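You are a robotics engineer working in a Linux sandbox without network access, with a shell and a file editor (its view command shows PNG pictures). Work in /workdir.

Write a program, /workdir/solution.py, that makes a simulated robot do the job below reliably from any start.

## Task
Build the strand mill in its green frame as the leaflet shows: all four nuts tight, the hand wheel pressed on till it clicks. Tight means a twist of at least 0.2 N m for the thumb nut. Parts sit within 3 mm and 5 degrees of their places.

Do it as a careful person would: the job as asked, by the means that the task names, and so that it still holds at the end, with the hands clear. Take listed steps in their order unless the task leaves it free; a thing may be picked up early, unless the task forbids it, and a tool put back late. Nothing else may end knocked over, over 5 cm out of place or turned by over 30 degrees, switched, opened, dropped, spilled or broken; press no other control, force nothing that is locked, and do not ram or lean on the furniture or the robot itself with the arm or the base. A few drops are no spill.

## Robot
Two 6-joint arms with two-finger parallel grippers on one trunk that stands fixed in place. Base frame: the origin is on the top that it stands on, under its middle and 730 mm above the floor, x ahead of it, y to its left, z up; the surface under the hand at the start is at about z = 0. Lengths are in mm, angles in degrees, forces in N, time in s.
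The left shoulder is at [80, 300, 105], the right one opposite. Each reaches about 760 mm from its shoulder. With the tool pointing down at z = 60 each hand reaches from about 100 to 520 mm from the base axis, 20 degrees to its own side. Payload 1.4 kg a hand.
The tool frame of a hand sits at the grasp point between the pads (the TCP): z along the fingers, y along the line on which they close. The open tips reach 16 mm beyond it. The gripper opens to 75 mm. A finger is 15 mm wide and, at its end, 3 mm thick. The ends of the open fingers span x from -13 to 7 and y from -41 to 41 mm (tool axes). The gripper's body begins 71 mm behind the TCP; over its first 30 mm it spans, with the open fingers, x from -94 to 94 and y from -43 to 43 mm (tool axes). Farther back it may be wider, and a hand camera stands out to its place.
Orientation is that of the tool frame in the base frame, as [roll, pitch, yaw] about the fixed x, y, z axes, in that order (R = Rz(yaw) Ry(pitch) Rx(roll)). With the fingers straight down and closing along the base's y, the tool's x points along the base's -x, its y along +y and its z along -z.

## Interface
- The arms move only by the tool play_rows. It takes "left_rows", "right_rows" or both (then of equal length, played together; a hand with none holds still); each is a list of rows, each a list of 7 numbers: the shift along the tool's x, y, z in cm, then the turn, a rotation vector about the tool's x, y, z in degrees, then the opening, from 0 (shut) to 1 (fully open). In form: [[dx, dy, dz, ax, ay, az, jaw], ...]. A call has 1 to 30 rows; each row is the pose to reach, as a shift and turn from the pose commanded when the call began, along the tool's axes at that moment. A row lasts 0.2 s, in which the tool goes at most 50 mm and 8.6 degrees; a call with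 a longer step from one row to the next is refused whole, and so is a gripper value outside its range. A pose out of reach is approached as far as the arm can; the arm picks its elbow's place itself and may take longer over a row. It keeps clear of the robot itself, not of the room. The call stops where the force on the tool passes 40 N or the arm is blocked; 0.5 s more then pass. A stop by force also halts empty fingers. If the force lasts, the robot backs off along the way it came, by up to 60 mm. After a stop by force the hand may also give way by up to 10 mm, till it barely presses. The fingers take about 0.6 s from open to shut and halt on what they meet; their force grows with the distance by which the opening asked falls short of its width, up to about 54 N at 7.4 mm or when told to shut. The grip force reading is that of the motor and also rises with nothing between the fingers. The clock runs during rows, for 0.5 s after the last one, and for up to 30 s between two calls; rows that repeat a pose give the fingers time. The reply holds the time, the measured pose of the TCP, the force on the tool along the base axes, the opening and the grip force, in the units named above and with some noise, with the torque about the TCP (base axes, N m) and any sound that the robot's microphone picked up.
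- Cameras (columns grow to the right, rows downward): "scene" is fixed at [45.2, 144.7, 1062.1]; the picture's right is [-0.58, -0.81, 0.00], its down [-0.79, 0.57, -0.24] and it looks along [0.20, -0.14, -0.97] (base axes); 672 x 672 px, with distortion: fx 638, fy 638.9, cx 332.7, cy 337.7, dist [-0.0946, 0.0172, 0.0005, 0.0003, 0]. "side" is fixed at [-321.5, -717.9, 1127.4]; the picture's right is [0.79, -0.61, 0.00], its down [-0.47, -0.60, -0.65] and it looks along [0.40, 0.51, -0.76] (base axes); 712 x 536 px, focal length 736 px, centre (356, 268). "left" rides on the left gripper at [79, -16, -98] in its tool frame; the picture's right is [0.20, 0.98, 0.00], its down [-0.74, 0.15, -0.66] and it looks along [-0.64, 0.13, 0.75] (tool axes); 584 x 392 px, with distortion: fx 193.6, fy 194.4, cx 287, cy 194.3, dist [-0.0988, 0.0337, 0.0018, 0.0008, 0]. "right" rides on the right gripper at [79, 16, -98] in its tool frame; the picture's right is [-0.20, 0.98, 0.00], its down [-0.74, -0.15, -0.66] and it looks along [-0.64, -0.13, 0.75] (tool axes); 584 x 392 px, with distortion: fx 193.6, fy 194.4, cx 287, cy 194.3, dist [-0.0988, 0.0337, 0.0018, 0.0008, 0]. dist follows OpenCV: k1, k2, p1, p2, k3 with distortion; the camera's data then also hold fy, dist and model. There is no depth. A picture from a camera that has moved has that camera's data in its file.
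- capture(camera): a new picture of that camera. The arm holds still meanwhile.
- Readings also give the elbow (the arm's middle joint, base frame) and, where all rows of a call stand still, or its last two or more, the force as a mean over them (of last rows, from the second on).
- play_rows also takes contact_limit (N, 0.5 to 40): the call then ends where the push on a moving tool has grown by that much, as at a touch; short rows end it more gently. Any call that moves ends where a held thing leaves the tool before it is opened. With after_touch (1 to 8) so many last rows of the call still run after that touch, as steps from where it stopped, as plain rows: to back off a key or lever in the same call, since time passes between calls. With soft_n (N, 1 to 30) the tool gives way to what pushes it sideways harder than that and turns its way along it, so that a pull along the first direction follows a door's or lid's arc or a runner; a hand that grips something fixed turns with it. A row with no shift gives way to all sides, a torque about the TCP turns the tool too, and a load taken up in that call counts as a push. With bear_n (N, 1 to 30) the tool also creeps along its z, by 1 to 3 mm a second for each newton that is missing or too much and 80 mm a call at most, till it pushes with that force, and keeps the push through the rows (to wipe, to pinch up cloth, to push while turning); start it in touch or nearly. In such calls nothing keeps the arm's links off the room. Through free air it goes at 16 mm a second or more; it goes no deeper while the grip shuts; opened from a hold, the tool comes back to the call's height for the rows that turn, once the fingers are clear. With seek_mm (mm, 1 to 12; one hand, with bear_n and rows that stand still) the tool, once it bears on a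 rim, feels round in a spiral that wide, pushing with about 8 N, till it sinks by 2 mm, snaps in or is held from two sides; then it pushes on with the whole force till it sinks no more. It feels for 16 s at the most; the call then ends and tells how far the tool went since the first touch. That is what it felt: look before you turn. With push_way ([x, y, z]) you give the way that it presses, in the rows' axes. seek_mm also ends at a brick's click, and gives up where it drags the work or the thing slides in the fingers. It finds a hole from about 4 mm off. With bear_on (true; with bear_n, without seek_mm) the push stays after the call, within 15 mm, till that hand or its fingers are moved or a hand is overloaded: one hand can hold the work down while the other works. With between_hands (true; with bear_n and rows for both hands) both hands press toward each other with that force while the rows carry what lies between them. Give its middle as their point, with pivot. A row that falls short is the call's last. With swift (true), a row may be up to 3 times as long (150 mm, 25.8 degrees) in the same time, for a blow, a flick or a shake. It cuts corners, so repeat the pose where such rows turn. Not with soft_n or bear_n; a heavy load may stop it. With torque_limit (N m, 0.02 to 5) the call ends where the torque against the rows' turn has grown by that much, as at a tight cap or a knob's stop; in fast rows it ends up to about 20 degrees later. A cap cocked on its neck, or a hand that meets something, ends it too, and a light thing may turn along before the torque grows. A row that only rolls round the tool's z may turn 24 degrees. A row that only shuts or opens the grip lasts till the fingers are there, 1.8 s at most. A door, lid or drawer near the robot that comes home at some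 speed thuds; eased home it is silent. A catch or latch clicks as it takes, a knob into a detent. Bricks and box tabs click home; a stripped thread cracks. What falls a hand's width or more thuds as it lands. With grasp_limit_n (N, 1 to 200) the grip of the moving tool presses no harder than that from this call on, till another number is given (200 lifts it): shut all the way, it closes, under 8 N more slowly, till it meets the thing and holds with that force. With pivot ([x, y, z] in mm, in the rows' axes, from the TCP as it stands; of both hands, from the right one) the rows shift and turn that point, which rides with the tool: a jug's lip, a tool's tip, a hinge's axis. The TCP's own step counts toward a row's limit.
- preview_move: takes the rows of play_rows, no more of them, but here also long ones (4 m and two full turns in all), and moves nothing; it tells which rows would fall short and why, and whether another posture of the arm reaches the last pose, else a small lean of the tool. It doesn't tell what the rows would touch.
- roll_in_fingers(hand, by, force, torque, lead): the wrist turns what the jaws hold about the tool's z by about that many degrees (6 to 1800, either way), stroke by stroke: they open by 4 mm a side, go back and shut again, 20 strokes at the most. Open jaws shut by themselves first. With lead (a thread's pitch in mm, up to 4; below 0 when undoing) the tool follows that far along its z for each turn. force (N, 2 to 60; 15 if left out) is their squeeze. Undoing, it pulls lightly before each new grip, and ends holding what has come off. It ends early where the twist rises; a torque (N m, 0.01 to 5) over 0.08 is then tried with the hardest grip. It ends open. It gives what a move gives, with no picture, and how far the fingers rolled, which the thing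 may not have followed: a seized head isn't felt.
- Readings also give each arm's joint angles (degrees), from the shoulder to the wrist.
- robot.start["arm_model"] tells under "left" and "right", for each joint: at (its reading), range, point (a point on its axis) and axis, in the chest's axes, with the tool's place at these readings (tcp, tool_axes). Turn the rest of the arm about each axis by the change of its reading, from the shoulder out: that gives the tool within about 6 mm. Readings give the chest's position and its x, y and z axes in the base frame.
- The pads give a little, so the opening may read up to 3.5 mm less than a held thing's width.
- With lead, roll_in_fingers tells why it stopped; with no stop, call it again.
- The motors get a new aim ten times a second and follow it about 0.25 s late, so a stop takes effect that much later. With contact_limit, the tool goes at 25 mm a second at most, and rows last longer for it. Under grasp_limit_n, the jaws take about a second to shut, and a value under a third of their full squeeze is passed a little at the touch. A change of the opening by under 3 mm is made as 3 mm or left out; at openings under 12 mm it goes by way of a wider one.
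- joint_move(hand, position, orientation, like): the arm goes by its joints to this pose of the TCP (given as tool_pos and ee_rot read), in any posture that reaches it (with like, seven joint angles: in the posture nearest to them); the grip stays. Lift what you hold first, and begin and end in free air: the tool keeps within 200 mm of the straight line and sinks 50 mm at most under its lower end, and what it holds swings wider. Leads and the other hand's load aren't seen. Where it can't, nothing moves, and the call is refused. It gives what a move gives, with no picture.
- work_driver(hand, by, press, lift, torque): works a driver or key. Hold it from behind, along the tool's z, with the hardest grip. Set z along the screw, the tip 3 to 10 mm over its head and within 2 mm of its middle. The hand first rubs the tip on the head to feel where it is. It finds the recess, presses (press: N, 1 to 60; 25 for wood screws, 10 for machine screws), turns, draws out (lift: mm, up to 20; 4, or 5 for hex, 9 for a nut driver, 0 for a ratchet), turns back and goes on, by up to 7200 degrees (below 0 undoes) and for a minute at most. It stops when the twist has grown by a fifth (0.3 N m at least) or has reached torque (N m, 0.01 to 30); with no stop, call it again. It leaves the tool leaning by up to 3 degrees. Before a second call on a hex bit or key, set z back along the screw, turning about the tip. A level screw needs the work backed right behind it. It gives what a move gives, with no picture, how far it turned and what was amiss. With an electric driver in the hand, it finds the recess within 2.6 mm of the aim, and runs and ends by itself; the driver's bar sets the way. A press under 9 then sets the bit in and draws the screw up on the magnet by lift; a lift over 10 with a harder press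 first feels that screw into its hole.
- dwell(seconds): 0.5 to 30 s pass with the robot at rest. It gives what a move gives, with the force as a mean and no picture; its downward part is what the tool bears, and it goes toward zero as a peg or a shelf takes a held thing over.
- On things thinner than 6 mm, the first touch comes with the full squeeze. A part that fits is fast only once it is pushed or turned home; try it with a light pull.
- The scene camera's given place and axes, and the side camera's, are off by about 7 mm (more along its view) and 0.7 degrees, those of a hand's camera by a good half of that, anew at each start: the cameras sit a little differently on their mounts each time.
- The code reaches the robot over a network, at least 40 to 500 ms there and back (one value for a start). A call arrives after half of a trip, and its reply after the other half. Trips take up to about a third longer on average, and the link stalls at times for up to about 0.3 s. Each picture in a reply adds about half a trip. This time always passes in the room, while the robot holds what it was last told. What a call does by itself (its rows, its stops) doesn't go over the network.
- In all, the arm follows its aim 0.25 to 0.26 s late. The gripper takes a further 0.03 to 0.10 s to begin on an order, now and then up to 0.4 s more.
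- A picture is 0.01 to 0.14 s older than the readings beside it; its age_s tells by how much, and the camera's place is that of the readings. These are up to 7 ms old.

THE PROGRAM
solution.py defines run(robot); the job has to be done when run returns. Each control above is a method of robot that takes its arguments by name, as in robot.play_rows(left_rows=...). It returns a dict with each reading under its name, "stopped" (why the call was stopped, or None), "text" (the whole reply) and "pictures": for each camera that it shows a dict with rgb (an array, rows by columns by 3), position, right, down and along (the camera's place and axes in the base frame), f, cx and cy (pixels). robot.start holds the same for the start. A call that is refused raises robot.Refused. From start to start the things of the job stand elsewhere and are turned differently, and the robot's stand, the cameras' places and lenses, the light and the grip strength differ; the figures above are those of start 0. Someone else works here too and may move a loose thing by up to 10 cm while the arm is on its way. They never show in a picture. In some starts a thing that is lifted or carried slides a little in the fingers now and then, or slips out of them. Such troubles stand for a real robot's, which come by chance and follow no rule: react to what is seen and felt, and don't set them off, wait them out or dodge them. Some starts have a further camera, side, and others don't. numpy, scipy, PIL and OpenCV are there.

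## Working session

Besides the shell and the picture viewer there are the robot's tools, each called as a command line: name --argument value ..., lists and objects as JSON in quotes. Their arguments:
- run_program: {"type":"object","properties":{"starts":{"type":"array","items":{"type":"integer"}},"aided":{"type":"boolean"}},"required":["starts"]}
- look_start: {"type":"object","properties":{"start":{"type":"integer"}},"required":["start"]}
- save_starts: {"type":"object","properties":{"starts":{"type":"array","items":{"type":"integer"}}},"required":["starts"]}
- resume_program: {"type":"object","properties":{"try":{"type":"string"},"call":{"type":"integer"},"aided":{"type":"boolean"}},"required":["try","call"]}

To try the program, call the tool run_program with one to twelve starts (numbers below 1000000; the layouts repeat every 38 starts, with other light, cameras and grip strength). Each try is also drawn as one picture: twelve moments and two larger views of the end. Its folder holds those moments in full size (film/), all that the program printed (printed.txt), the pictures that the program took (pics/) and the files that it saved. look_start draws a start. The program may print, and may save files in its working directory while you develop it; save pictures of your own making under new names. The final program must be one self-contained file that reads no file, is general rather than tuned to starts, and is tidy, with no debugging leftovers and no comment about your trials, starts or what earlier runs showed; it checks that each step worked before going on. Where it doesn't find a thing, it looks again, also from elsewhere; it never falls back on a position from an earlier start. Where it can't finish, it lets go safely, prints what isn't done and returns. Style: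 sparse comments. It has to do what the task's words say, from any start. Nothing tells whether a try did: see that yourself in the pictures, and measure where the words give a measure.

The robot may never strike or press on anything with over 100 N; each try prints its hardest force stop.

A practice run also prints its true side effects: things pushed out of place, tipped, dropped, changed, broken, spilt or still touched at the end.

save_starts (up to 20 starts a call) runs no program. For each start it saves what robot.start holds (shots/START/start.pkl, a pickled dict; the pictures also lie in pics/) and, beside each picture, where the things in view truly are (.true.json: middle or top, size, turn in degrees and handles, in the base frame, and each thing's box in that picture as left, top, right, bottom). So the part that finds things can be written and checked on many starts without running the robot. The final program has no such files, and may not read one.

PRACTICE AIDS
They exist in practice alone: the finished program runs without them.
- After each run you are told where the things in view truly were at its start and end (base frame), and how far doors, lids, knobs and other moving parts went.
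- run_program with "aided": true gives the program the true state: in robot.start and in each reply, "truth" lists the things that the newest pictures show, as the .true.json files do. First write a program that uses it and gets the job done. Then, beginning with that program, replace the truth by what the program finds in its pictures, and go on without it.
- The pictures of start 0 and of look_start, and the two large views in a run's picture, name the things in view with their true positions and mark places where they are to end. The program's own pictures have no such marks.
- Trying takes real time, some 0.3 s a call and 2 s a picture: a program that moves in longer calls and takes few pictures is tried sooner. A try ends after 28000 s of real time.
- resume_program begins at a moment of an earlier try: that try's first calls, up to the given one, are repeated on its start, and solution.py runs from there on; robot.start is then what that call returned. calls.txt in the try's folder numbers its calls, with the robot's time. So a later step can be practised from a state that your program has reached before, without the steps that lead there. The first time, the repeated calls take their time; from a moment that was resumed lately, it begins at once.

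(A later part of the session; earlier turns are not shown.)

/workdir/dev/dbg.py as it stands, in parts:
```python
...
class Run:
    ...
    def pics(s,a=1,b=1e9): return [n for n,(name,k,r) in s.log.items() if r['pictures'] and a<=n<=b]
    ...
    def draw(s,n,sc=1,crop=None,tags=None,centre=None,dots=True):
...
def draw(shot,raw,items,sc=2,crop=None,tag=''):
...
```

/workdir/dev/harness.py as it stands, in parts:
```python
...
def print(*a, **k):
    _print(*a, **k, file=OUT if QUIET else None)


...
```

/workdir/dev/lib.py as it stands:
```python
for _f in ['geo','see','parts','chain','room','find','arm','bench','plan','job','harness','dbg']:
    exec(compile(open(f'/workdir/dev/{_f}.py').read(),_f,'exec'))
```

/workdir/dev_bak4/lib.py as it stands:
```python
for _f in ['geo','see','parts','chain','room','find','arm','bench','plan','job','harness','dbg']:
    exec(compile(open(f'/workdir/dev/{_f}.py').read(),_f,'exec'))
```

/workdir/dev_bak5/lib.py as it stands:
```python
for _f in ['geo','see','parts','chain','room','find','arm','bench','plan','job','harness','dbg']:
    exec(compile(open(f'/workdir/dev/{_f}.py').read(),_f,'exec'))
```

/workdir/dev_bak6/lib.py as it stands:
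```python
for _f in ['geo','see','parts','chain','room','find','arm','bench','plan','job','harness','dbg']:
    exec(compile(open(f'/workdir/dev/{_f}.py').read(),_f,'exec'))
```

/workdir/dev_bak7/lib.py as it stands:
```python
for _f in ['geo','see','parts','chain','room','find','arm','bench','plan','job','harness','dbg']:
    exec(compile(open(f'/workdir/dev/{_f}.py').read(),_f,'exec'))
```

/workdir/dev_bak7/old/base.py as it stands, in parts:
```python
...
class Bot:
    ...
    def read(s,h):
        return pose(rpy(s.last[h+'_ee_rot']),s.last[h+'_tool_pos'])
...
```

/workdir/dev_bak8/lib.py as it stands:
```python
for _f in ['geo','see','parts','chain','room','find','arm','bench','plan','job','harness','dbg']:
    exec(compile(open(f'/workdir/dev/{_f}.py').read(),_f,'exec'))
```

View /workdir/m1.png

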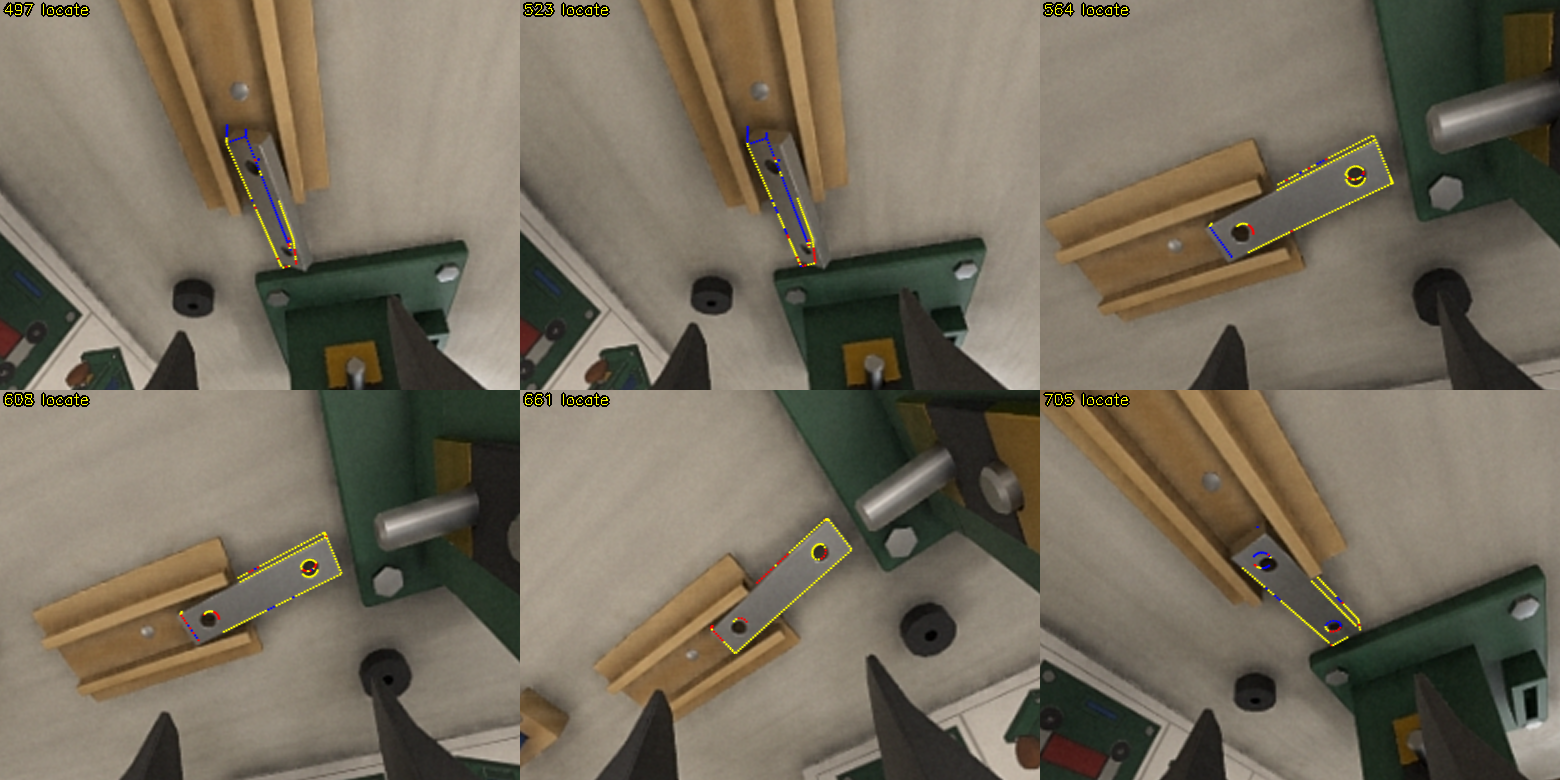

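run_program --starts '[178,179,180,181,182,183,185,186]' --aided true

```text
start 178: the program ran to its end; ended at 1710 s after 912 calls; force stops 0; side effects: none; picture: runs/047_start178/film.png
truly, at the start (base frame, mm): brass bearing block middle [458.0, 34.0, 13.0], turned 125.0 degrees; black spacer block middle [183.0, 191.0, 16.0], turned 167.0 degrees; brass bearing block middle [396.0, 122.0, 13.0], turned -85.0 degrees; brass bearing block middle [236.0, 121.0, 13.0], turned 172.0 degrees; black spacer block middle [408.0, 388.0, 16.0], turned 28.0 degrees; brass bearing block middle [467.0, 203.0, 13.0], turned -108.0 degrees; steel roller middle [253.0, 334.0, 25.0], turned 0.0 degrees; red rubber roller middle [317.0, 345.0, 25.0], turned 0.0 degrees; clamp bar middle [365.0, -146.0, 18.0], turned -90.0 degrees; clamp bar middle [365.0, -204.0, 18.0], turned -90.0 degrees; blue strand guide middle [335.0, -310.0, 46.0], turned -90.0 degrees; thumb nut middle [225.0, 1.0, 8.0], turned 21.0 degrees; thumb nut middle [216.0, -166.0, 8.0], turned 130.0 degrees; thumb nut middle [139.0, -29.0, 8.0], turned 72.0 degrees; thumb nut middle [425.0, -29.0, 8.0], turned 75.0 degrees; wooden hand wheel middle [427.0, -293.0, 16.0], turned 177.0 degrees
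truly, at the end (base frame, mm): brass bearing block middle [335.0, -35.0, 58.0], turned 90.0 degrees; black spacer block middle [335.0, 55.0, 87.0], turned -90.0 degrees; brass bearing block middle [335.0, -35.0, 115.0], turned -90.0 degrees; brass bearing block middle [335.0, 55.0, 58.0], turned -90.0 degrees; black spacer block middle [335.0, -35.0, 87.0], turned 90.0 degrees; brass bearing block middle [335.0, 55.0, 115.0], turned -90.0 degrees; steel roller middle [335.0, 1.0, 71.0], turned 0.0 degrees; red rubber roller middle [335.0, 11.0, 102.0], turned 180.0 degrees; clamp bar middle [335.0, 54.0, 132.0], turned -90.0 degrees; clamp bar middle [334.0, -34.0, 132.0], turned -90.0 degrees; blue strand guide middle [277.0, 10.0, 57.0], turned 90.0 degrees; thumb nut middle [361.0, 55.0, 144.0], turned -26.0 degrees; thumb nut middle [309.0, -35.0, 144.0], turned 70.0 degrees; thumb nut middle [309.0, 55.0, 144.0], turned 135.0 degrees; thumb nut middle [361.0, -35.0, 144.0], turned -78.0 degrees; wooden hand wheel middle [336.0, -69.0, 71.0], turned -180.0 degrees
set down brass block [-133.06  -91.53] -5 86
!sound 880 snap
done 16 of 16
calls 912 cpu 67

start 179: the program ran to its end; ended at 1962 s after 1078 calls; force stops 0; side effects: none; picture: runs/047_start179/film.png
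truly, at the start (base frame, mm): brass bearing block middle [432.0, 369.0, 13.0], turned -52.0 degrees; black spacer block middle [459.0, 220.0, 16.0], turned 76.0 degrees; brass bearing block middle [420.0, 294.0, 13.0], turned -161.0 degrees; brass bearing block middle [306.0, 471.0, 13.0], turned 17.0 degrees; black spacer block middle [543.0, 229.0, 16.0], turned -110.0 degrees; brass bearing block middle [508.0, 276.0, 13.0], turned -162.0 degrees; steel roller middle [557.0, 411.0, 25.0], turned -45.0 degrees; red rubber roller middle [610.0, 373.0, 25.0], turned -45.0 degrees; clamp bar middle [296.0, -8.0, 18.0], turned -135.0 degrees; clamp bar middle [255.0, -49.0, 18.0], turned -135.0 degrees; blue strand guide middle [159.0, -103.0, 46.0], turned -135.0 degrees; thumb nut middle [277.0, 192.0, 8.0], turned 5.0 degrees; thumb nut middle [244.0, 257.0, 8.0], turned 42.0 degrees; thumb nut middle [66.0, -139.0, 8.0], turned 12.0 degrees; thumb nut middle [309.0, 293.0, 8.0], turned 123.0 degrees; wooden hand wheel middle [119.0, 59.0, 16.0], turned 131.0 degrees
truly, at the end (base frame, mm): brass bearing block middle [354.0, 92.0, 58.0], turned -135.0 degrees; black spacer block middle [418.0, 156.0, 87.0], turned 45.0 degrees; brass bearing block middle [417.0, 156.0, 115.0], turned 45.0 degrees; brass bearing block middle [418.0, 156.0, 58.0], turned -135.0 degrees; black spacer block middle [354.0, 92.0, 87.0], turned -135.0 degrees; brass bearing block middle [354.0, 92.0, 115.0], turned -135.0 degrees; steel roller middle [379.0, 117.0, 71.0], turned 135.0 degrees; red rubber roller middle [386.0, 124.0, 102.0], turned 135.0 degrees; clamp bar middle [417.0, 155.0, 132.0], turned -135.0 degrees; clamp bar middle [353.0, 91.0, 132.0], turned -135.0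 degrees; blue strand guide middle [344.0, 165.0, 57.0], turned 45.0 degrees; thumb nut middle [372.0, 74.0, 144.0], turned -40.0 degrees; thumb nut middle [399.0, 174.0, 144.0], turned 61.0 degrees; thumb nut middle [436.0, 137.0, 144.0], turned 103.0 degrees; thumb nut middle [335.0, 110.0, 144.0], turned 78.0 degrees; wooden hand wheel middle [330.0, 68.0, 71.0], turned 135.0 degrees
doubt lower left brass block 0.21 n13 [-0.05  0.34 -1.08] 100
doubt lower left brass block 0.22 n17 [0.08 0.03 0.34] 102
doubt lower left brass block 0.19 n14 [-0.    0.2   1.23] 104
TROUBLE 104 the lower left brass block is not in its place
forget brass block [ 3.42 47.72 56.29] 110
part brass block [ 0.3  48.11 55.03] 1 1.0 0.27 0.27 110
adopted lower left brass block 1.5718085448320016 1.751128709836509
unsure grip red roller 236
unsure grip red roller 249
doubt red roller 0.15 n30 [ 0.19  0.14 -0.77] 258
!stopped 305 stopped in row 5 (left hand): the held thing left the tool; the commanded pose is now the measured o
TROUBLE 305 the left arm stopped in row 5 (left hand): the held thing left the tool; the commanded pos
forget brass block [-48.52 146.9  191.55] 305
part brass block [-109.68  195.52    9.35] 51 0.0 0.70 0.71 308
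set down brass block [-161.76  170.75] -3 335
!stopped 778 stopped in row 3 (left hand): the held thing left the tool; the commanded pose is now the measured o
TROUBLE 778 the left arm stopped in row 3 (left hand): the held thing left the tool; the commanded pos
TROUBLE 811 the thumb nut does not lie as it did
no view f"the {arm.name} arm may not go there")
<run_path>.Barred: the right arm may not go there
 832
forget thumb nut [ -41.17 -413.92    8.  ] 832
part thumb nut [ -88.13 -442.75    8.  ] 0 1.0 0.87 0.83 832
set down thumb nut [ -56.44 -217.25] -3 875
!sound 1043 snap
done 16 of 16
calls 1078 cpu 83

start 180: the program ran to its end; ended at 1865 s after 992 calls; force stops 0; side effects: none; picture: runs/047_start180/film.png
truly, at the start (base frame, mm): brass bearing block middle [407.0, 92.0, 13.0], turned -107.0 degrees; black spacer block middle [459.0, -128.0, 16.0], turned -60.0 degrees; brass bearing block middle [354.0, 133.0, 13.0], turned -93.0 degrees; brass bearing block middle [202.0, -24.0, 13.0], turned 50.0 degrees; black spacer block middle [206.0, 164.0, 16.0], turned 162.0 degrees; brass bearing block middle [295.0, 201.0, 13.0], turned -122.0 degrees; steel roller middle [253.0, 334.0, 25.0], turned 0.0 degrees; red rubber roller middle [317.0, 345.0, 25.0], turned 0.0 degrees; clamp bar middle [365.0, -146.0, 18.0], turned -90.0 degrees; clamp bar middle [365.0, -204.0, 18.0], turned -90.0 degrees; blue strand guide middle [335.0, -310.0, 46.0], turned -90.0 degrees; thumb nut middle [217.0, -104.0, 8.0], turned -97.0 degrees; thumb nut middle [286.0, 149.0, 8.0], turned 95.0 degrees; thumb nut middle [209.0, 84.0, 8.0], turned 42.0 degrees; thumb nut middle [33.0, -114.0, 8.0], turned -35.0 degrees; wooden hand wheel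 middle [394.0, -275.0, 16.0], turned -73.0 degrees
truly, at the end (base frame, mm): brass bearing block middle [335.0, -35.0, 58.0], turned -90.0 degrees; black spacer block middle [335.0, -35.0, 87.0], turned -90.0 degrees; brass bearing block middle [335.0, 55.0, 115.0], turned -89.0 degrees; brass bearing block middle [335.0, 55.0, 58.0], turned 90.0 degrees; black spacer block middle [335.0, 55.0, 87.0], turned -90.0 degrees; brass bearing block middle [335.0, -35.0, 115.0], turned -90.0 degrees; steel roller middle [335.0, 1.0, 71.0], turned -180.0 degrees; red rubber roller middle [335.0, 10.0, 102.0], turned -180.0 degrees; clamp bar middle [335.0, 54.0, 132.0], turned -90.0 degrees; clamp bar middle [335.0, -34.0, 132.0], turned -90.0 degrees; blue strand guide middle [276.0, 10.0, 57.0], turned 90.0 degrees; thumb nut middle [309.0, 55.0, 144.0], turned -17.0 degrees; thumb nut middle [309.0, -35.0, 144.0], turned 46.0 degrees; thumb nut middle [361.0, 55.0, 144.0], turned -5.0 degrees; thumb nut middle [361.0, -35.0, 144.0], turned 47.0 degrees; wooden hand wheel middle [336.0, -69.0, 71.0], turned 0.0 degrees
TROUBLE 66 the brass block does not lie as it did
forget brass block [71.55 83.13 13.  ] 72
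part brass block [ 64.68 158.39  13.  ] 155 1.0 0.42 0.47 72
slid steel roller 121 [-2.04 -0.16 -0.34  0.06  0.77  0.12]
peck front right thumb nut [0. 0.] [ 0.47 -1.  ] 0.2 681
peck front right thumb nut [0. 1.] [-0.34  0.35] 1.0 684
peck front right thumb nut [1.5 0.5] [0.72 1.29] 0.2 688
!sound 954 snap
done 16 of 16
calls 992 cpu 87

start 181: the program ran to its end; ended at 1695 s after 873 calls; force stops 0; side effects: none; picture: runs/047_start181/film.png
truly, at the start (base frame, mm): brass bearing block middle [165.0, 49.0, 13.0], turned 89.0 degrees; black spacer block middle [422.0, 197.0, 16.0], turned 99.0 degrees; brass bearing block middle [291.0, 164.0, 13.0], turned -55.0 degrees; brass bearing block middle [483.0, 237.0, 13.0], turned 103.0 degrees; black spacer block middle [212.0, -45.0, 16.0], turned 162.0 degrees; brass bearing block middle [451.0, 117.0, 13.0], turned -88.0 degrees; steel roller middle [253.0, 334.0, 25.0], turned 0.0 degrees; red rubber roller middle [317.0, 345.0, 25.0], turned 0.0 degrees; clamp bar middle [365.0, -146.0, 18.0], turned -90.0 degrees; clamp bar middle [365.0, -204.0, 18.0], turned -90.0 degrees; blue strand guide middle [335.0, -310.0, 46.0], turned -90.0 degrees; thumb nut middle [503.0, -290.0, 8.0], turned -101.0 degrees; thumb nut middle [159.0, -109.0, 8.0], turned 0.0 degrees; thumb nut middle [479.0, -396.0, 8.0], turned 44.0 degrees; thumb nut middle [458.0, -83.0, 8.0], turned -173.0 degrees; wooden hand wheel middle [219.0, -421.0, 16.0], turned -84.0 degrees
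truly, at the end (base frame, mm): brass bearing block middle [335.0, -35.0, 58.0], turned -90.0 degrees; black spacer block middle [335.0, 55.0, 87.0], turned 90.0 degrees; brass bearing block middle [335.0, -35.0, 115.0], turned -90.0 degrees; brass bearing block middle [335.0, 55.0, 58.0], turned 90.0 degrees; black spacer block middle [335.0, -35.0, 87.0], turned 90.0 degrees; brass bearing block middle [335.0, 55.0, 115.0], turned -90.0 degrees; steel roller middle [335.0, 1.0, 71.0], turned 0.0 degrees; red rubber roller middle [335.0, 10.0, 102.0], turned 180.0 degrees; clamp bar middle [334.0, 54.0, 132.0], turned -91.0 degrees; clamp bar middle [334.0, -34.0, 132.0], turned -90.0 degrees; blue strand guide middle [277.0, 10.0, 57.0], turned 90.0 degrees; thumb nut middle [309.0, -35.0, 144.0], turned -147.0 degrees; thumb nut middle [361.0, 55.0, 144.0], turned 94.0 degrees; thumb nut middle [309.0, 55.0, 144.0], turned 19.0 degrees; thumb nut middle [361.0, -35.0, 144.0], turned 124.0 degrees; wooden hand wheel middle [336.0, -69.0, 71.0], turned -180.0 degrees
peck back left thumb nut [0. 0.] [-0.04  0.12] 0.2 374
peck back left thumb nut [ 1. -1.] [ 1.06 -0.6 ] 0.3 378
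doubt front left thumb nut 0.21 n24 [0.14 0.07 2.19] 723
!sound 842 snap
done 16 of 16
calls 873 cpu 50

start 182: the program ran to its end; ended at 1979 s after 1016 calls; force stops 0; side effects: none; picture: runs/047_start182/film.png
truly, at the start (base frame, mm): brass bearing block middle [336.0, 362.0, 13.0], turned 111.0 degrees; black spacer block middle [241.0, 289.0, 16.0], turned -94.0 degrees; brass bearing block middle [383.0, 171.0, 13.0], turned -128.0 degrees; brass bearing block middle [74.0, 86.0, 13.0], turned -96.0 degrees; black spacer block middle [282.0, 219.0, 16.0], turned -43.0 degrees; brass bearing block middle [214.0, 188.0, 13.0], turned -67.0 degrees; steel roller middle [203.0, 384.0, 25.0], turned 0.0 degrees; red rubber roller middle [267.0, 395.0, 25.0], turned 0.0 degrees; clamp bar middle [315.0, -96.0, 18.0], turned -90.0 degrees; clamp bar middle [315.0, -154.0, 18.0], turned -90.0 degrees; blue strand guide middle [285.0, -260.0, 46.0], turned -90.0 degrees; thumb nut middle [381.0, 118.0, 8.0], turned -87.0 degrees; thumb nut middle [195.0, -219.0, 8.0], turned -134.0 degrees; thumb nut middle [147.0, 99.0, 8.0], turned -140.0 degrees; thumb nut middle [401.0, -216.0, 8.0], turned -108.0 degrees; wooden hand wheel middle [14.0, -106.0, 16.0], turned 124.0 degrees
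truly, at the end (base frame, mm): brass bearing block middle [285.0, 105.0, 58.0], turned 90.0 degrees; black spacer block middle [285.0, 15.0, 87.0], turned 90.0 degrees; brass bearing block middle [285.0, 105.0, 115.0], turned -90.0 degrees; brass bearing block middle [285.0, 15.0, 58.0], turned -90.0 degrees; black spacer block middle [285.0, 105.0, 87.0], turned -90.0 degrees; brass bearing block middle [285.0, 15.0, 115.0], turned -90.0 degrees; steel roller middle [285.0, 51.0, 71.0], turned -180.0 degrees; red rubber roller middle [285.0, 59.0, 102.0], turned 180.0 degrees; clamp bar middle [285.0, 104.0, 132.0], turned -90.0 degrees; clamp bar middle [284.0, 16.0, 132.0], turned -90.0 degrees; blue strand guide middle [227.0, 60.0, 57.0], turned 90.0 degrees; thumb nut middle [311.0, 105.0, 144.0], turned -57.0 degrees; thumb nut middle [259.0, 15.0, 144.0], turned -103.0 degrees; thumb nut middle [259.0, 105.0, 144.0], turned -57.0 degrees; thumb nut middle [311.0, 15.0, 144.0], turned 170.0 degrees; wooden hand wheel middle [286.0, -19.0, 71.0], turned 0.0 degrees
doubt lower left brass block 0.25 n14 [-0.07  0.31 -1.54] 59
!stopped 278 stopped in row 4 (left hand): the held thing left the tool; the commanded pose is now the measured o
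TROUBLE 278 the left arm stopped in row 4 (left hand): the held thing left the tool; the commanded pos
forget brass block [-52.65 101.27 130.68] 278
part brass block [-101.59  130.85   13.  ] -145 -1.0 0.59 0.29 281
!stopped 359 stopped in row 5 (left hand): the held thing left the tool; the commanded pose is now the measured o
TROUBLE 359 the left arm stopped in row 5 (left hand): the held thing left the tool; the commanded pos
forget clamp bar [  21.3  -129.37  138.59] 359
part clamp bar [ 101.7  -188.35    4.  ] 125 1.0 0.41 0.68 362
!sound 979 snap
done 16 of 16
calls 1016 cpu 68

start 183: the program ran to its end; ended at 1846 s after 1032 calls; force stops 0; side effects: none; picture: runs/047_start183/film.png
truly, at the start (base frame, mm): brass bearing block middle [180.0, -19.0, 13.0], turned -117.0 degrees; black spacer block middle [260.0, 444.0, 16.0], turned 115.0 degrees; brass bearing block middle [425.0, 38.0, 13.0], turned -93.0 degrees; brass bearing block middle [275.0, -110.0, 13.0], turned -51.0 degrees; black spacer block middle [451.0, -96.0, 16.0], turned -54.0 degrees; brass bearing block middle [392.0, 210.0, 13.0], turned -67.0 degrees; steel roller middle [253.0, 334.0, 25.0], turned 0.0 degrees; red rubber roller middle [317.0, 345.0, 25.0], turned 0.0 degrees; clamp bar middle [365.0, -146.0, 18.0], turned -90.0 degrees; clamp bar middle [365.0, -204.0, 18.0], turned -90.0 degrees; blue strand guide middle [335.0, -310.0, 46.0], turned -90.0 degrees; thumb nut middle [266.0, 143.0, 8.0], turned 141.0 degrees; thumb nut middle [365.0, 142.0, 8.0], turned 47.0 degrees; thumb nut middle [434.0, -323.0, 8.0], turned -136.0 degrees; thumb nut middle [269.0, -219.0, 8.0], turned -129.0 degrees; wooden hand wheel middle [88.0, -67.0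, 16.0], turned 175.0 degrees
truly, at the end (base frame, mm): brass bearing block middle [335.0, 55.0, 58.0], turned -90.0 degrees; black spacer block middle [335.0, 55.0, 87.0], turned 90.0 degrees; brass bearing block middle [335.0, -35.0, 115.0], turned -90.0 degrees; brass bearing block middle [335.0, -35.0, 58.0], turned -90.0 degrees; black spacer block middle [335.0, -35.0, 87.0], turned -90.0 degrees; brass bearing block middle [335.0, 55.0, 115.0], turned -90.0 degrees; steel roller middle [335.0, 1.0, 71.0], turned 0.0 degrees; red rubber roller middle [335.0, 11.0, 102.0], turned 180.0 degrees; clamp bar middle [335.0, 54.0, 132.0], turned -90.0 degrees; clamp bar middle [335.0, -36.0, 132.0], turned -90.0 degrees; blue strand guide middle [277.0, 10.0, 57.0], turned 90.0 degrees; thumb nut middle [309.0, 55.0, 144.0], turned 96.0 degrees; thumb nut middle [361.0, 55.0, 144.0], turned -19.0 degrees; thumb nut middle [361.0, -35.0, 144.0], turned 152.0 degrees; thumb nut middle [309.0, -35.0, 144.0], turned -179.0 degrees; wooden hand wheel middle [336.0, -69.0, 71.0], turned 0.0 degrees
doubt lower left brass block 0.26 n10 [-0.05  0.49 -0.67] 108
set down brass block [-151.08 -106.72] -5 305
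!stopped 417 stopped in row 14 (left hand): the held thing left the tool; the commanded pose is now the measured 
!sound 417 thud
TROUBLE 417 the left arm stopped in row 14 (left hand): the held thing left the tool; the commanded po
forget thumb nut [-22.75  84.77 159.51] 417
part thumb nut [ 75.63 174.13  12.56] 3 0.0 0.95 0.71 421
!stopped 441 stopped in row 5 (left hand): the held thing left the tool; the commanded pose is now the measured o
TROUBLE 441 the left arm stopped in row 5 (left hand): the held thing left the tool; the commanded pos
forget thumb nut [-69.5  134.69  37.67] 441
part thumb nut [-69.69 131.76   8.  ] 0 1.0 0.99 0.67 445
part thumb nut [ 17.61 176.44   8.  ] -4 1.0 0.91 0.89 451
set down thumb nut [ -3.85 194.65] -3 817
peck back left thumb nut [0. 0.] [ 1.31 -0.56] 0.4 848
!stopped 957 stopped in row 16 (right hand): the held thing left the tool; the commanded pose is now the measured
!sound 957 thud
TROUBLE 957 the right arm stopped in row 16 (right hand): the held thing left the tool; the commanded 
forget hand wheel [-78.78 -63.57 179.43] 957
part hand wheel [-155.05   38.33   24.93] -146 0.7 0.86 0.73 960
!sound 1000 snap
done 16 of 16
calls 1032 cpu 87

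start 185: the program ran to its end; ended at 1751 s after 1158 calls; force stops 0; side effects: none; picture: runs/047_start185/film.png
truly, at the start (base frame, mm): brass bearing block middle [223.0, 64.0, 13.0], turned 45.0 degrees; black spacer block middle [158.0, 307.0, 16.0], turned -121.0 degrees; brass bearing block middle [425.0, 257.0, 13.0], turned -103.0 degrees; brass bearing block middle [225.0, 180.0, 13.0], turned -89.0 degrees; black spacer block middle [213.0, 316.0, 16.0], turned -53.0 degrees; brass bearing block middle [309.0, 282.0, 13.0], turned -113.0 degrees; steel roller middle [253.0, 434.0, 25.0], turned 0.0 degrees; red rubber roller middle [317.0, 445.0, 25.0], turned 0.0 degrees; clamp bar middle [365.0, -46.0, 18.0], turned -90.0 degrees; clamp bar middle [365.0, -104.0, 18.0], turned -90.0 degrees; blue strand guide middle [335.0, -210.0, 46.0], turned -90.0 degrees; thumb nut middle [158.0, 148.0, 8.0], turned 121.0 degrees; thumb nut middle [201.0, 223.0, 8.0], turned 83.0 degrees; thumb nut middle [236.0, -148.0, 8.0], turned -47.0 degrees; thumb nut middle [448.0, 39.0, 8.0], turned 105.0 degrees; wooden hand wheel middle [59.0, -101.0, 16.0], turned -29.0 degrees
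truly, at the end (base frame, mm): brass bearing block middle [335.0, 65.0, 58.0], turned 90.0 degrees; black spacer block middle [335.0, 65.0, 87.0], turned -90.0 degrees; brass bearing block middle [335.0, 155.0, 115.0], turned -90.0 degrees; brass bearing block middle [335.0, 155.0, 58.0], turned -90.0 degrees; black spacer block middle [335.0, 155.0, 87.0], turned -90.0 degrees; brass bearing block middle [335.0, 65.0, 115.0], turned -90.0 degrees; steel roller middle [335.0, 101.0, 71.0], turned 0.0 degrees; red rubber roller middle [335.0, 110.0, 102.0], turned 180.0 degrees; clamp bar middle [335.0, 154.0, 132.0], turned -90.0 degrees; clamp bar middle [334.0, 65.0, 132.0], turned -90.0 degrees; blue strand guide middle [277.0, 110.0, 57.0], turned -90.0 degrees; thumb nut middle [361.0, 65.0, 144.0], turned -171.0 degrees; thumb nut middle [309.0, 65.0, 144.0], turned 143.0 degrees; thumb nut middle [309.0, 155.0, 144.0], turned 28.0 degrees; thumb nut middle [361.0, 155.0, 144.0], turned 25.0 degrees; wooden hand wheel middle [334.0, 31.0, 71.0], turned 0.0 degrees
set down steel roller [101.6  286.72] -3 114
set down spacer block [ 76.49 236.77] -5 220
slid thumb nut 582 [ 4.64  0.19 -0.47 -0.03 -0.05  0.01]
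peck back right thumb nut [0. 0.] [0.41 0.02] 1.2 827
peck hand wheel [0. 0.] [3.65 0.08] -4.9 953
peck hand wheel [ 0. -1.] [ 5.8 -2. ] -6.1 960
peck hand wheel [-1.5  0. ] [ 4.89 -2.24] -5.7 967
peck hand wheel [-1.5  1. ] [2.38 0.9 ] -4.7 973
peck hand wheel [-0.5 -2. ] [ 5.49 -2.33] -5.7 980
peck hand wheel [-2.   0.5] [ 1.13 -1.3 ] -4.8 986
peck hand wheel [1.  2.5] [6.8 0.9] -5.7 993
peck hand wheel [-0.5  2.5] [3.66 2.37] -4.9 999
peck hand wheel [-3.  -0.5] [ 1.37 -2.13] -4.9 1005
peck hand wheel [-0.5 -3. ] [ 5.3  -1.47] -5.5 1012
peck hand wheel [-3.  1.] [-0.58 -1.21] -4.4 1018
peck hand wheel [1.  1.5] [4.01 0.5 ] -4.7 1024
peck hand wheel [ 0.  -3.5] [ 3.05 -1.3 ] -4.7 1030
peck hand wheel [-2.5  2. ] [ 0.78 -0.35] -4.6 1036
peck hand wheel [-1.5 -3. ] [ 1.92 -1.11] -4.7 1042
peck hand wheel [ 0. -3.] [ 2.56 -1.52] -4.9 1048
peck hand wheel [-2. -3.] [ 1.3  -1.54] -4.6 1054
peck hand wheel [-1.   3.5] [1.77 1.46] -4.7 1060
TROUBLE 1061 the hand wheel does not go in
set down hand wheel [ -99.37 -187.87] -1 1072
!sound 1114 snap
peck strand guide [0. 0.] [0.66 1.21] -0.9 1147
done 16 of 16
calls 1158 cpu 62

start 186: the program ran to its end; ended at 1573 s after 930 calls; force stops 0; side effects: none; picture: runs/047_start186/film.png
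truly, at the start (base frame, mm): brass bearing block middle [469.0, 343.0, 13.0], turned -144.0 degrees; black spacer block middle [249.0, -194.0, 16.0], turned -9.0 degrees; brass bearing block middle [291.0, 249.0, 13.0], turned -114.0 degrees; brass bearing block middle [401.0, 164.0, 13.0], turned -163.0 degrees; black spacer block middle [207.0, 172.0, 16.0], turned -46.0 degrees; brass bearing block middle [437.0, 264.0, 13.0], turned -93.0 degrees; steel roller middle [253.0, 384.0, 25.0], turned 0.0 degrees; red rubber roller middle [317.0, 395.0, 25.0], turned 0.0 degrees; clamp bar middle [365.0, -96.0, 18.0], turned -90.0 degrees; clamp bar middle [365.0, -154.0, 18.0], turned -90.0 degrees; blue strand guide middle [335.0, -260.0, 46.0], turned -90.0 degrees; thumb nut middle [202.0, 29.0, 8.0], turned 69.0 degrees; thumb nut middle [397.0, -251.0, 8.0], turned 4.0 degrees; thumb nut middle [185.0, -328.0, 8.0], turned -95.0 degrees; thumb nut middle [283.0, -391.0, 8.0], turned -44.0 degrees; wooden hand wheel middle [226.0, -51.0, 16.0], turned -116.0 degrees
truly, at the end (base frame, mm): brass bearing block middle [335.0, 105.0, 58.0], turned -90.0 degrees; black spacer block middle [335.0, 15.0, 87.0], turned 90.0 degrees; brass bearing block middle [335.0, 105.0, 115.0], turned -90.0 degrees; brass bearing block middle [335.0, 15.0, 58.0], turned -90.0 degrees; black spacer block middle [335.0, 105.0, 87.0], turned -90.0 degrees; brass bearing block middle [335.0, 15.0, 115.0], turned -90.0 degrees; steel roller middle [335.0, 51.0, 71.0], turned -180.0 degrees; red rubber roller middle [335.0, 59.0, 102.0], turned -180.0 degrees; clamp bar middle [335.0, 106.0, 132.0], turned -90.0 degrees; clamp bar middle [335.0, 14.0, 132.0], turned -90.0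 degrees; blue strand guide middle [277.0, 60.0, 57.0], turned -90.0 degrees; thumb nut middle [361.0, 105.0, 144.0], turned 138.0 degrees; thumb nut middle [361.0, 15.0, 144.0], turned -124.0 degrees; thumb nut middle [309.0, 105.0, 144.0], turned 105.0 degrees; thumb nut middle [309.0, 15.0, 144.0], turned -75.0 degrees; wooden hand wheel middle [336.0, -19.0, 71.0], turned -180.0 degrees
peck front left thumb nut [0. 0.] [0.66 0.33] 1.3 744
peck front left thumb nut [-1.  -0.5] [-0.29 -1.15] 1.5 747
peck front left thumb nut [-1.  1.] [ 0.56 -0.14] 1.6 750
peck front left thumb nut [-2.  0.] [-0.44 -0.61] 1.5 753
peck front left thumb nut [0. 2.] [0.29 1.69] 1.6 756
!sound 891 snap
done 16 of 16
calls 930 cpu 50
```

```bash
cd /workdir/dev; awk '/^plan hand wheel/{f=1} f' ../runs/047_start185/out.txt | grep -v "review" | cut -c1-150 | head -36; python3 - <<'EOF'
exec(open('/workdir/dev/lib.py').read())
R=Run(47,185)
for n in list(range(938,975))+list(range(1095,1116)):
    nm,k,x=R.log[n]
    t=[(y['centre'],y['yaw'],y['tilt']) for y in x.get('truth') or [] if 'wheel' in y['name']]
    h=[q[:-5] for q in k if q.endswith('_rows')]
    if t and h and nm=='play_rows' and (n<962 or n>1100):print(n,t[0],h[0],x[h[0]+'_ee_rot'],x[h[0]+'_tool_pos'])
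EOF
sed -n '/^WHEEL/,/^$/p' parts.py | head -20
```

```text
plan hand wheel [-275.29 -208.07   24.5 ] right hand wheel 9 0.0
  recognise 921 [('hand ', '0.76/97', '1.0'), ('hand ', '0.76/59', '1.0')]
  locate hand wheel 0.76 a0.86 n115 s0.3 True 921 [-0.03  0.23  0.12] [ 0.02  0.05 -0.56 -0.09  0.    0.03]
# 921 done t=1487
plan hand wheel [-276.53 -211.97   24.5 ] right hand wheel 9 0.0
  locate hand wheel 0.61 a0.87 n135 s1.1 True 924 [-1.13 -2.84  2.57] [-0.01 -0.44 -0.3  -0.01  0.47 -0.04]
  locate hand wheel 0.50 a0.86 n109 s0.5 True 926 [-0.21 -0.03 -0.04] [ 0.23 -0.32 -0.24  0.01  0.14 -0.02]
  locate hand wheel 0.48 a0.76 n118 s1.4 True 931 [-0.32  0.38  0.09] [ 0.08  0.   -0.48  0.09  0.27 -0.12]
  gap 51.8 54 59.0
  grip 0.37 n77 s1.5 934 [-0.59 -0.02  0.55  0.02 -0.39 -0.02] free 0.42 n84 [-1.68 -0.24  2.56  0.05 -0.66 -0.01]
  frame right 0.22 n56 s1.6 True 941 [ 1.3   1.63 -5.29 -0.49 -0.2  -0.41]
  grip 0.52 n101 s2.1 941 [ 0.34 -0.18 -1.04  0.21 -0.24 -0.17] free 0.54 n106 [ 0.67 -0.05 -1.66  0.35 -0.57 -0.33]
  hover 31 -> [-4.48 -3.46  4.   -0.53 -0.98 -0.33]
  frame right 0.23 n55 s1.9 True 943 [ 0.73  0.28  0.08  0.03 -0.04 -0.04]
  grip 0.53 n102 s1.2 943 [ 0.07 -0.   -0.32  0.12 -0.22 -0.12] free 0.54 n105 [ 0.23  0.09 -0.6   0.2  -0.39 -0.21]
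  hover 31 -> [-0.97  0.46  2.13 -0.52 -0.3  -0.05]
  frame right 0.23 n57 s1.1 True 948 [ 0.15  0.54 -0.09  0.03 -0.05 -0.03]
  grip 0.45 n85 s1.0 948 [ 0.22  0.   -0.21  0.03 -0.28 -0.03] free 0.45 n87 [ 0.32  0.04 -0.41  0.03 -0.47 -0.03]
  hover 20 -> [ 0.5   1.38  1.38 -0.26 -0.04 -0.14]
  press 16.0 lag [-1.08  0.62  0.07] force [-0.4 -0.8  1.2] 949
  press 13.5 lag [-0.2   0.08 -0.24] force [-1.1 -1.9  0.7] 950
  press 11.0 lag [-0.78  0.43 -1.13] force [-0.5 -2.9  0.5] 951
  press 8.5 lag [-1.79  2.06 -0.99] force [-3.  -6.6  1.3] 952
  press 6.0 lag [-3.98  4.15 -0.26] force [ -6.  -12.7   0. ] 953
>> peck hand wheel [0. 0.] [3.65 0.08] -4.9 953
  press 16.0 lag [-1.43  1.07 -1.2 ] force [-0.3 -1.4 -1.5] 955
  press 13.5 lag [-0.01 -0.01 -1.3 ] force [-0.1 -1.6  1.4] 956
  press 11.0 lag [-0.61  0.   -2.58] force [-1.  -2.2  2.6] 957
  press 8.5 lag [-1.9   2.08 -1.37] force [-2.9 -6.9  2. ] 958
  press 6.0 lag [-3.57  3.74 -0.24] force [ -5.  -10.9   2.9] 959
  press 3.5 lag [-6.05  5.36 -0.24] force [ -6.2 -14.2   1.6] 960
>> peck hand wheel [ 0. -1.] [ 5.8 -2. ] -6.1 960
  press 16.0 lag [-2.54  0.88 -2.38] force [-0.5 -0.8 -0.6] 962
  press 13.5 lag [-0.69 -0.96 -0.28] force [-0.6 -1.3  1.5] 963
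  press 11.0 lag [-1.19  0.38  0.37] force [-0.6 -0.8 -3.2] 964
  press 8.5 lag [-2.93  2.24  0.74] force [-2.6 -5.7  0.9] 965
938 ([329.0, -7.0, 62.0], 179.0, 88) right [104.8, -13.0, 132.4] [323.1, -17.4, 69.7]
939 ([328.0, -6.0, 64.0], 180.0, 89) right [104.2, -13.1, 133.0] [323.1, -16.8, 71.0]
940 ([328.0, -6.0, 66.0], 180.0, 89) right [103.9, -13.1, 133.1] [322.7, -16.2, 73.5]
942 ([332.0, -2.0, 64.0], -180.0, 89) right [104.1, -13.8, 133.5] [327.4, -12.9, 71.2]
944 ([334.0, 7.0, 63.0], -179.0, 90) right [104.1, -14.3, 133.7] [327.8, -2.7, 69.3]
945 ([332.0, 9.0, 63.0], -179.0, 90) right [104.1, -14.3, 133.9] [326.5, -0.9, 69.5]
946 ([333.0, 9.0, 62.0], -179.0, 90) right [104.2, -14.3, 133.8] [327.2, -0.8, 68.9]
947 ([333.0, 10.0, 63.0], -179.0, 90) right [104.0, -14.3, 133.8] [327.9, -0.3, 69.9]
949 ([335.0, 12.0, 62.0], -179.0, 90) right [103.7, -14.6, 134.1] [328.8, 2.0, 68.8]
950 ([333.0, 15.0, 62.0], -179.0, 90) right [103.6, -14.6, 134.2] [327.2, 5.0, 69.2]
951 ([335.0, 17.0, 63.0], -179.0, 90) right [103.5, -14.5, 133.9] [328.3, 7.2, 69.9]
952 ([336.0, 17.0, 63.0], -179.0, 90) right [103.5, -14.5, 133.7] [329.3, 8.1, 69.8]
953 ([338.0, 18.0, 62.0], -179.0, 90) right [103.6, -14.5, 132.8] [331.4, 8.6, 69.1]
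954 ([333.0, 11.0, 61.0], -177.0, 91) right [103.7, -15.1, 133.7] [328.9, -0.5, 67.5]
955 ([334.0, 12.0, 62.0], -177.0, 91) right [103.5, -15.1, 134.0] [328.9, 1.4, 68.8]
956 ([333.0, 15.0, 62.0], -177.0, 91) right [103.4, -14.9, 134.1] [326.6, 5.1, 68.1]
957 ([334.0, 17.0, 63.0], -177.0, 91) right [103.2, -14.8, 134.1] [328.2, 7.6, 69.2]
958 ([336.0, 18.0, 61.0], -178.0, 91) right [103.3, -14.7, 133.4] [329.4, 8.1, 68.0]
959 ([338.0, 18.0, 60.0], -179.0, 91) right [103.4, -14.6, 132.8] [331.0, 9.0, 66.9]
960 ([341.0, 18.0, 59.0], -173.0, 92) right [103.5, -14.4, 131.8] [333.4, 10.0, 67.0]
961 ([332.0, 11.0, 62.0], -170.0, 93) right [103.4, -15.0, 133.6] [327.6, -0.7, 68.8]
1101 ([335.0, 18.0, 71.0], -1.0, 91) right [119.7, 43.5, -137.9] [336.6, 9.1, 76.2]
1102 ([335.0, 20.0, 71.0], -1.0, 91) right [119.7, 43.7, -137.9] [337.0, 11.4, 76.3]
1103 ([335.0, 23.0, 71.0], -1.0, 91) right [119.8, 43.7, -137.9] [336.4, 13.7, 76.5]
1104 ([335.0, 25.0, 71.0], -1.0, 91) right [119.8, 43.8, -137.9] [336.5, 15.9, 76.4]
1105 ([335.0, 27.0, 71.0], -1.0, 91) right [119.8, 43.8, -137.9] [336.6, 17.9, 76.6]
1106 ([335.0, 29.0, 71.0], -1.0, 91) right [119.8, 43.8, -137.9] [336.5, 20.0, 76.4]
1107 ([335.0, 30.0, 71.0], -1.0, 91) right [119.8, 43.6, -138.0] [336.2, 21.1, 76.5]
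1108 ([335.0, 30.0, 70.0], -1.0, 90) right [119.7, 42.9, -138.3] [335.7, 21.7, 76.1]
1109 ([334.0, 30.0, 70.0], 0.0, 90) right [119.8, 42.8, -137.9] [335.3, 22.0, 76.3]
1110 ([334.0, 30.0, 70.0], 0.0, 90) right [119.6, 42.6, -138.0] [335.1, 22.5, 76.6]
1111 ([334.0, 30.0, 70.0], 0.0, 90) right [119.5, 42.7, -138.1] [334.7, 23.0, 76.8]
1112 ([334.0, 30.0, 70.0], -1.0, 90) right [119.5, 42.9, -138.1] [334.1, 23.7, 76.9]
1113 ([334.0, 30.0, 70.0], -1.0, 90) right [119.5, 42.9, -138.1] [334.1, 24.5, 77.0]
1114 ([334.0, 31.0, 71.0], 0.0, 90) right [119.7, 43.2, -137.7] [333.9, 25.7, 78.0]
1115 ([334.0, 31.0, 71.0], 0.0, 90) right [120.5, 42.9, -137.5] [334.9, 23.2, 77.0]
WHEEL = Kind("hand wheel", [prism(ring(0, 0, 27, 40), -7.5, 7.5, "brown", bevel=1.7),
                            prism(ring(0, 0, 11), -24.5, -7.5, "brown", bevel=1.9, cuts=[bore(0, 0, 5, -24.5, -7.5)])],
             turns(EZ, 36), (UPRIGHT, (46, 0, 0), ON_Y, OVER), [(EY, 54, (0, 0, 0), 0.0), (EY, 22, (0, 0, -18), 12.0)])
GUIDE = Kind("strand guide", [box(pm(3), pm(20), pm(41), "blue", bevel=0.5,
                                  cuts=[bore(y, 30, 2.25, -3, 3, axis=0) for y in (-12, 0, 12)])],
             HALF_Z, (ON_X, ON_Y), [(EY, 40, (x, 0, z), x) for x in (0, 4.5, 6.5) for z in (32, 20)]
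             + [(EX, 6, (0, 0, 30), 1.0), (EX, 6, (0, 10, 20), 6.0)])
```

```bash
cd /workdir/dev; python3 - <<'EOF'
exec(open('/workdir/dev/lib.py').read())
R=Run(47,185)
ps=R.pics(935,1100);print(ps)
ims=[R.draw(n,1.35,None,dots=True) for n in (941,948,ps[-2],ps[-1])]
cv2.imwrite('/workdir/m1.png',np.vstack([np.hstack(ims[:2]),np.hstack(ims[2:])]))
EOF
grep -h "frame" ../runs/047_start185/out.txt | tail -8 | cut -c1-120
```

```text
[941, 943, 948, 1064, 1077, 1079, 1082, 1085, 1088, 1093, 1097]
  frame right 0.23 n55 s1.9 True 943 [ 0.73  0.28  0.08  0.03 -0.04 -0.04]
  frame right 0.23 n57 s1.1 True 948 [ 0.15  0.54 -0.09  0.03 -0.05 -0.03]
  frame right 0.47 n117 s3.0 True 1093 [-1.93 -0.89  0.48  0.39  0.07  0.14]
  frame right 0.47 n121 s1.0 True 1097 [-0.28  0.14  0.24  0.12  0.04  0.06]
  frame right 0.77 n259 s2.5 True 1136 [-0.46 -0.27  0.92 -0.01 -0.18  0.33]
  frame right 0.80 n241 s1.4 True 1141 [ 0.58  0.17  0.11 -0.02 -0.02  0.01]
  frame right 0.82 n247 s1.1 True 1144 [ 0.23  0.04 -0.   -0.02 -0.02 -0.  ]
  frame right 0.71 n243 s2.0 True 1157 [-0.58 -0.36  0.1  -0.01 -0.15  0.14]
```

View /workdir/m1.png

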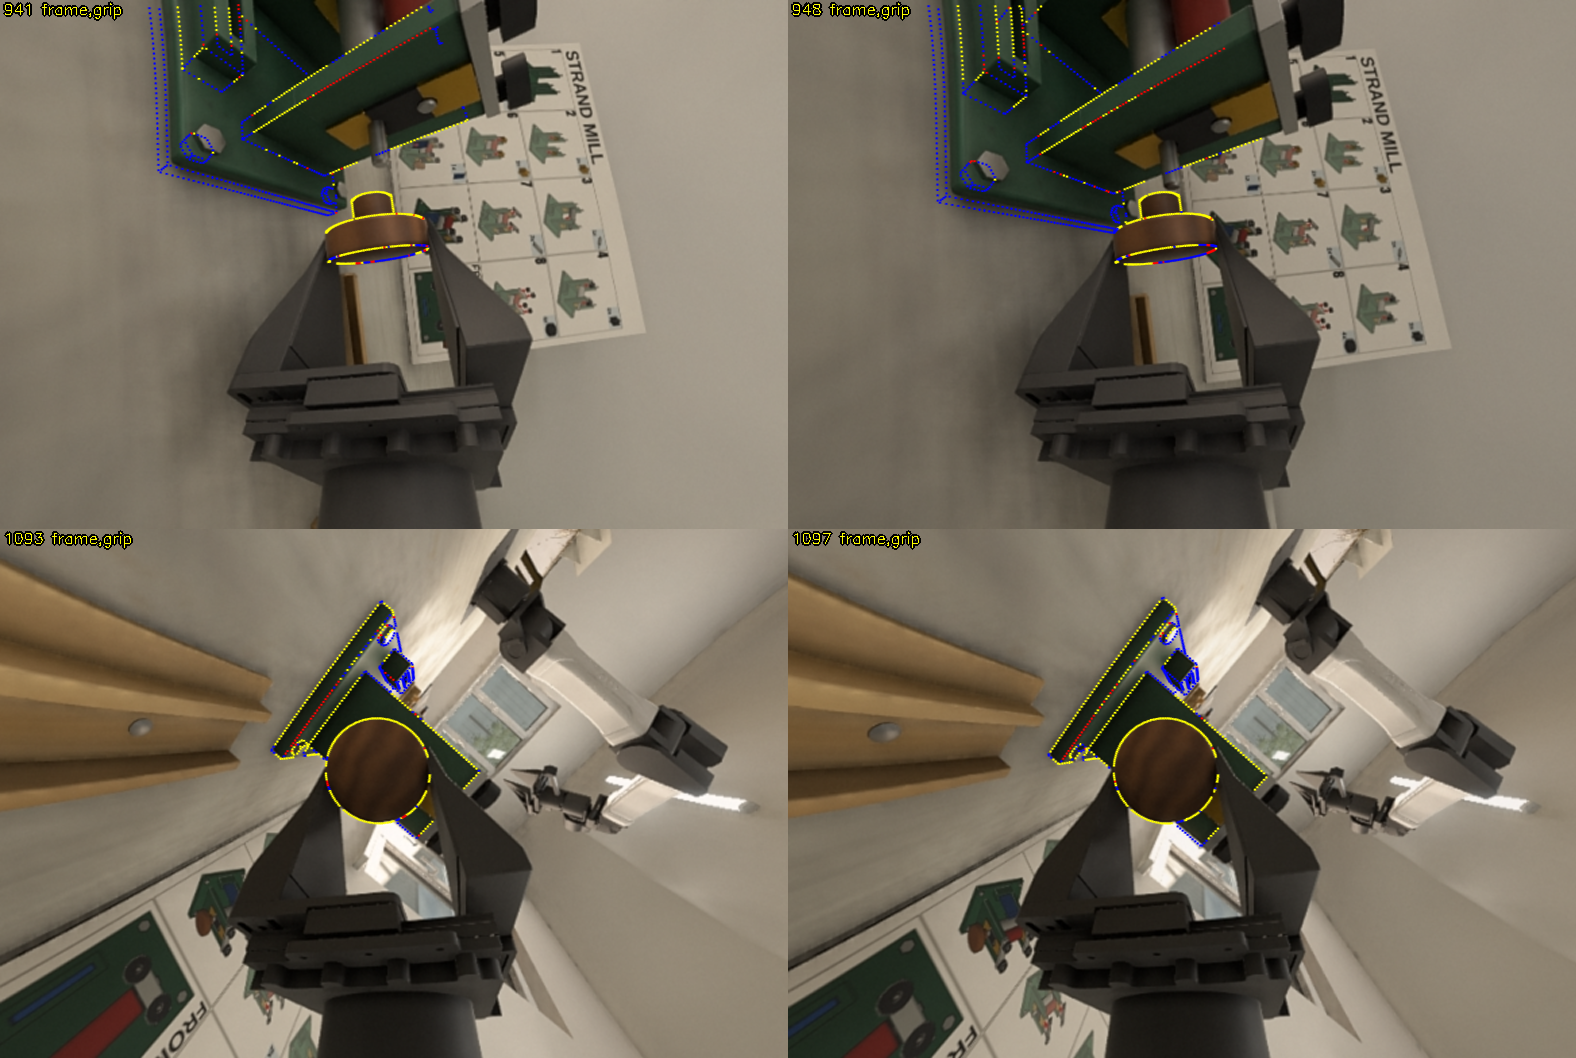

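```bash
cd /workdir/dev; grep -n "\.sight(" *.py | grep -v "^e[0-9]\|^x\|^q" | cut -c1-170 | grep "^arm\|^bench\|^job\|^plan\|^find"; cat rp.py | head -50; cat ../runs/04[4567]_start*/out.txt | grep "^  frame" | python3 -c "
import sys,numpy as np
r=[l.split() for l in sys.stdin]
s=np.array([float(x[2]) for x in r]);g=np.array([x[5]=='True' for x in r])
print(len(s),np.histogram(s[g],[0,.2,.25,.3,.35,.4,.5,.6,1])[0],(~g).sum())"
```

```text
bench.py:202:        fit = arm.sight(shot, FRAME, np.eye(4), others, (5, 3, 2, 2), least=0.4) if self.margin < 10 else None
bench.py:205:            fit = arm.sight(shot, FRAME, np.eye(4), others, (20, 14, 9, 6, 4, 3, 2, 2), start=start, least=0.4)
job.py:21:            fit = arm.sight(shot, solids, part.T, others, (4, 3, 2, 2), doubt, start, 0.17 if steel else 0.3)
job.py:39:        fit = arm.sight(shot, solids, T, arm.in_view(), (7, 5, 3, 2, 2), table_doubt(T, reach / 4, 1, 0), start, 0.25)
exec(open('/workdir/dev/lib.py').read())
class Stop(BaseException):pass
class Replay:
    Refused=type('Refused',(Exception,),{})
    def __init__(s,R,n,end): s.R,s.n,s.end=R,n,end
    def __getattr__(s,name):
        def call(**k):
            s.n+=1
            if s.n>s.end: raise Stop
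            nm,kk,r=s.R.log[s.n];assert nm==name,(s.n,nm,name)
            r=dict(r);r['pictures']={c:s.R.pic(s.n,c) for c in r['pictures']}
            return r
        return call
def NOTE(*a):pass
def mark(*a):pass
def replay(run,st,n,end):
    R=Run(run,st);job=thaw(R.check[n][1],Replay(R,n,end))
    try: job.build()
    except Stop: pass
    return job
2100 [   0    3    2    3    3   11   69 1998] 1
```

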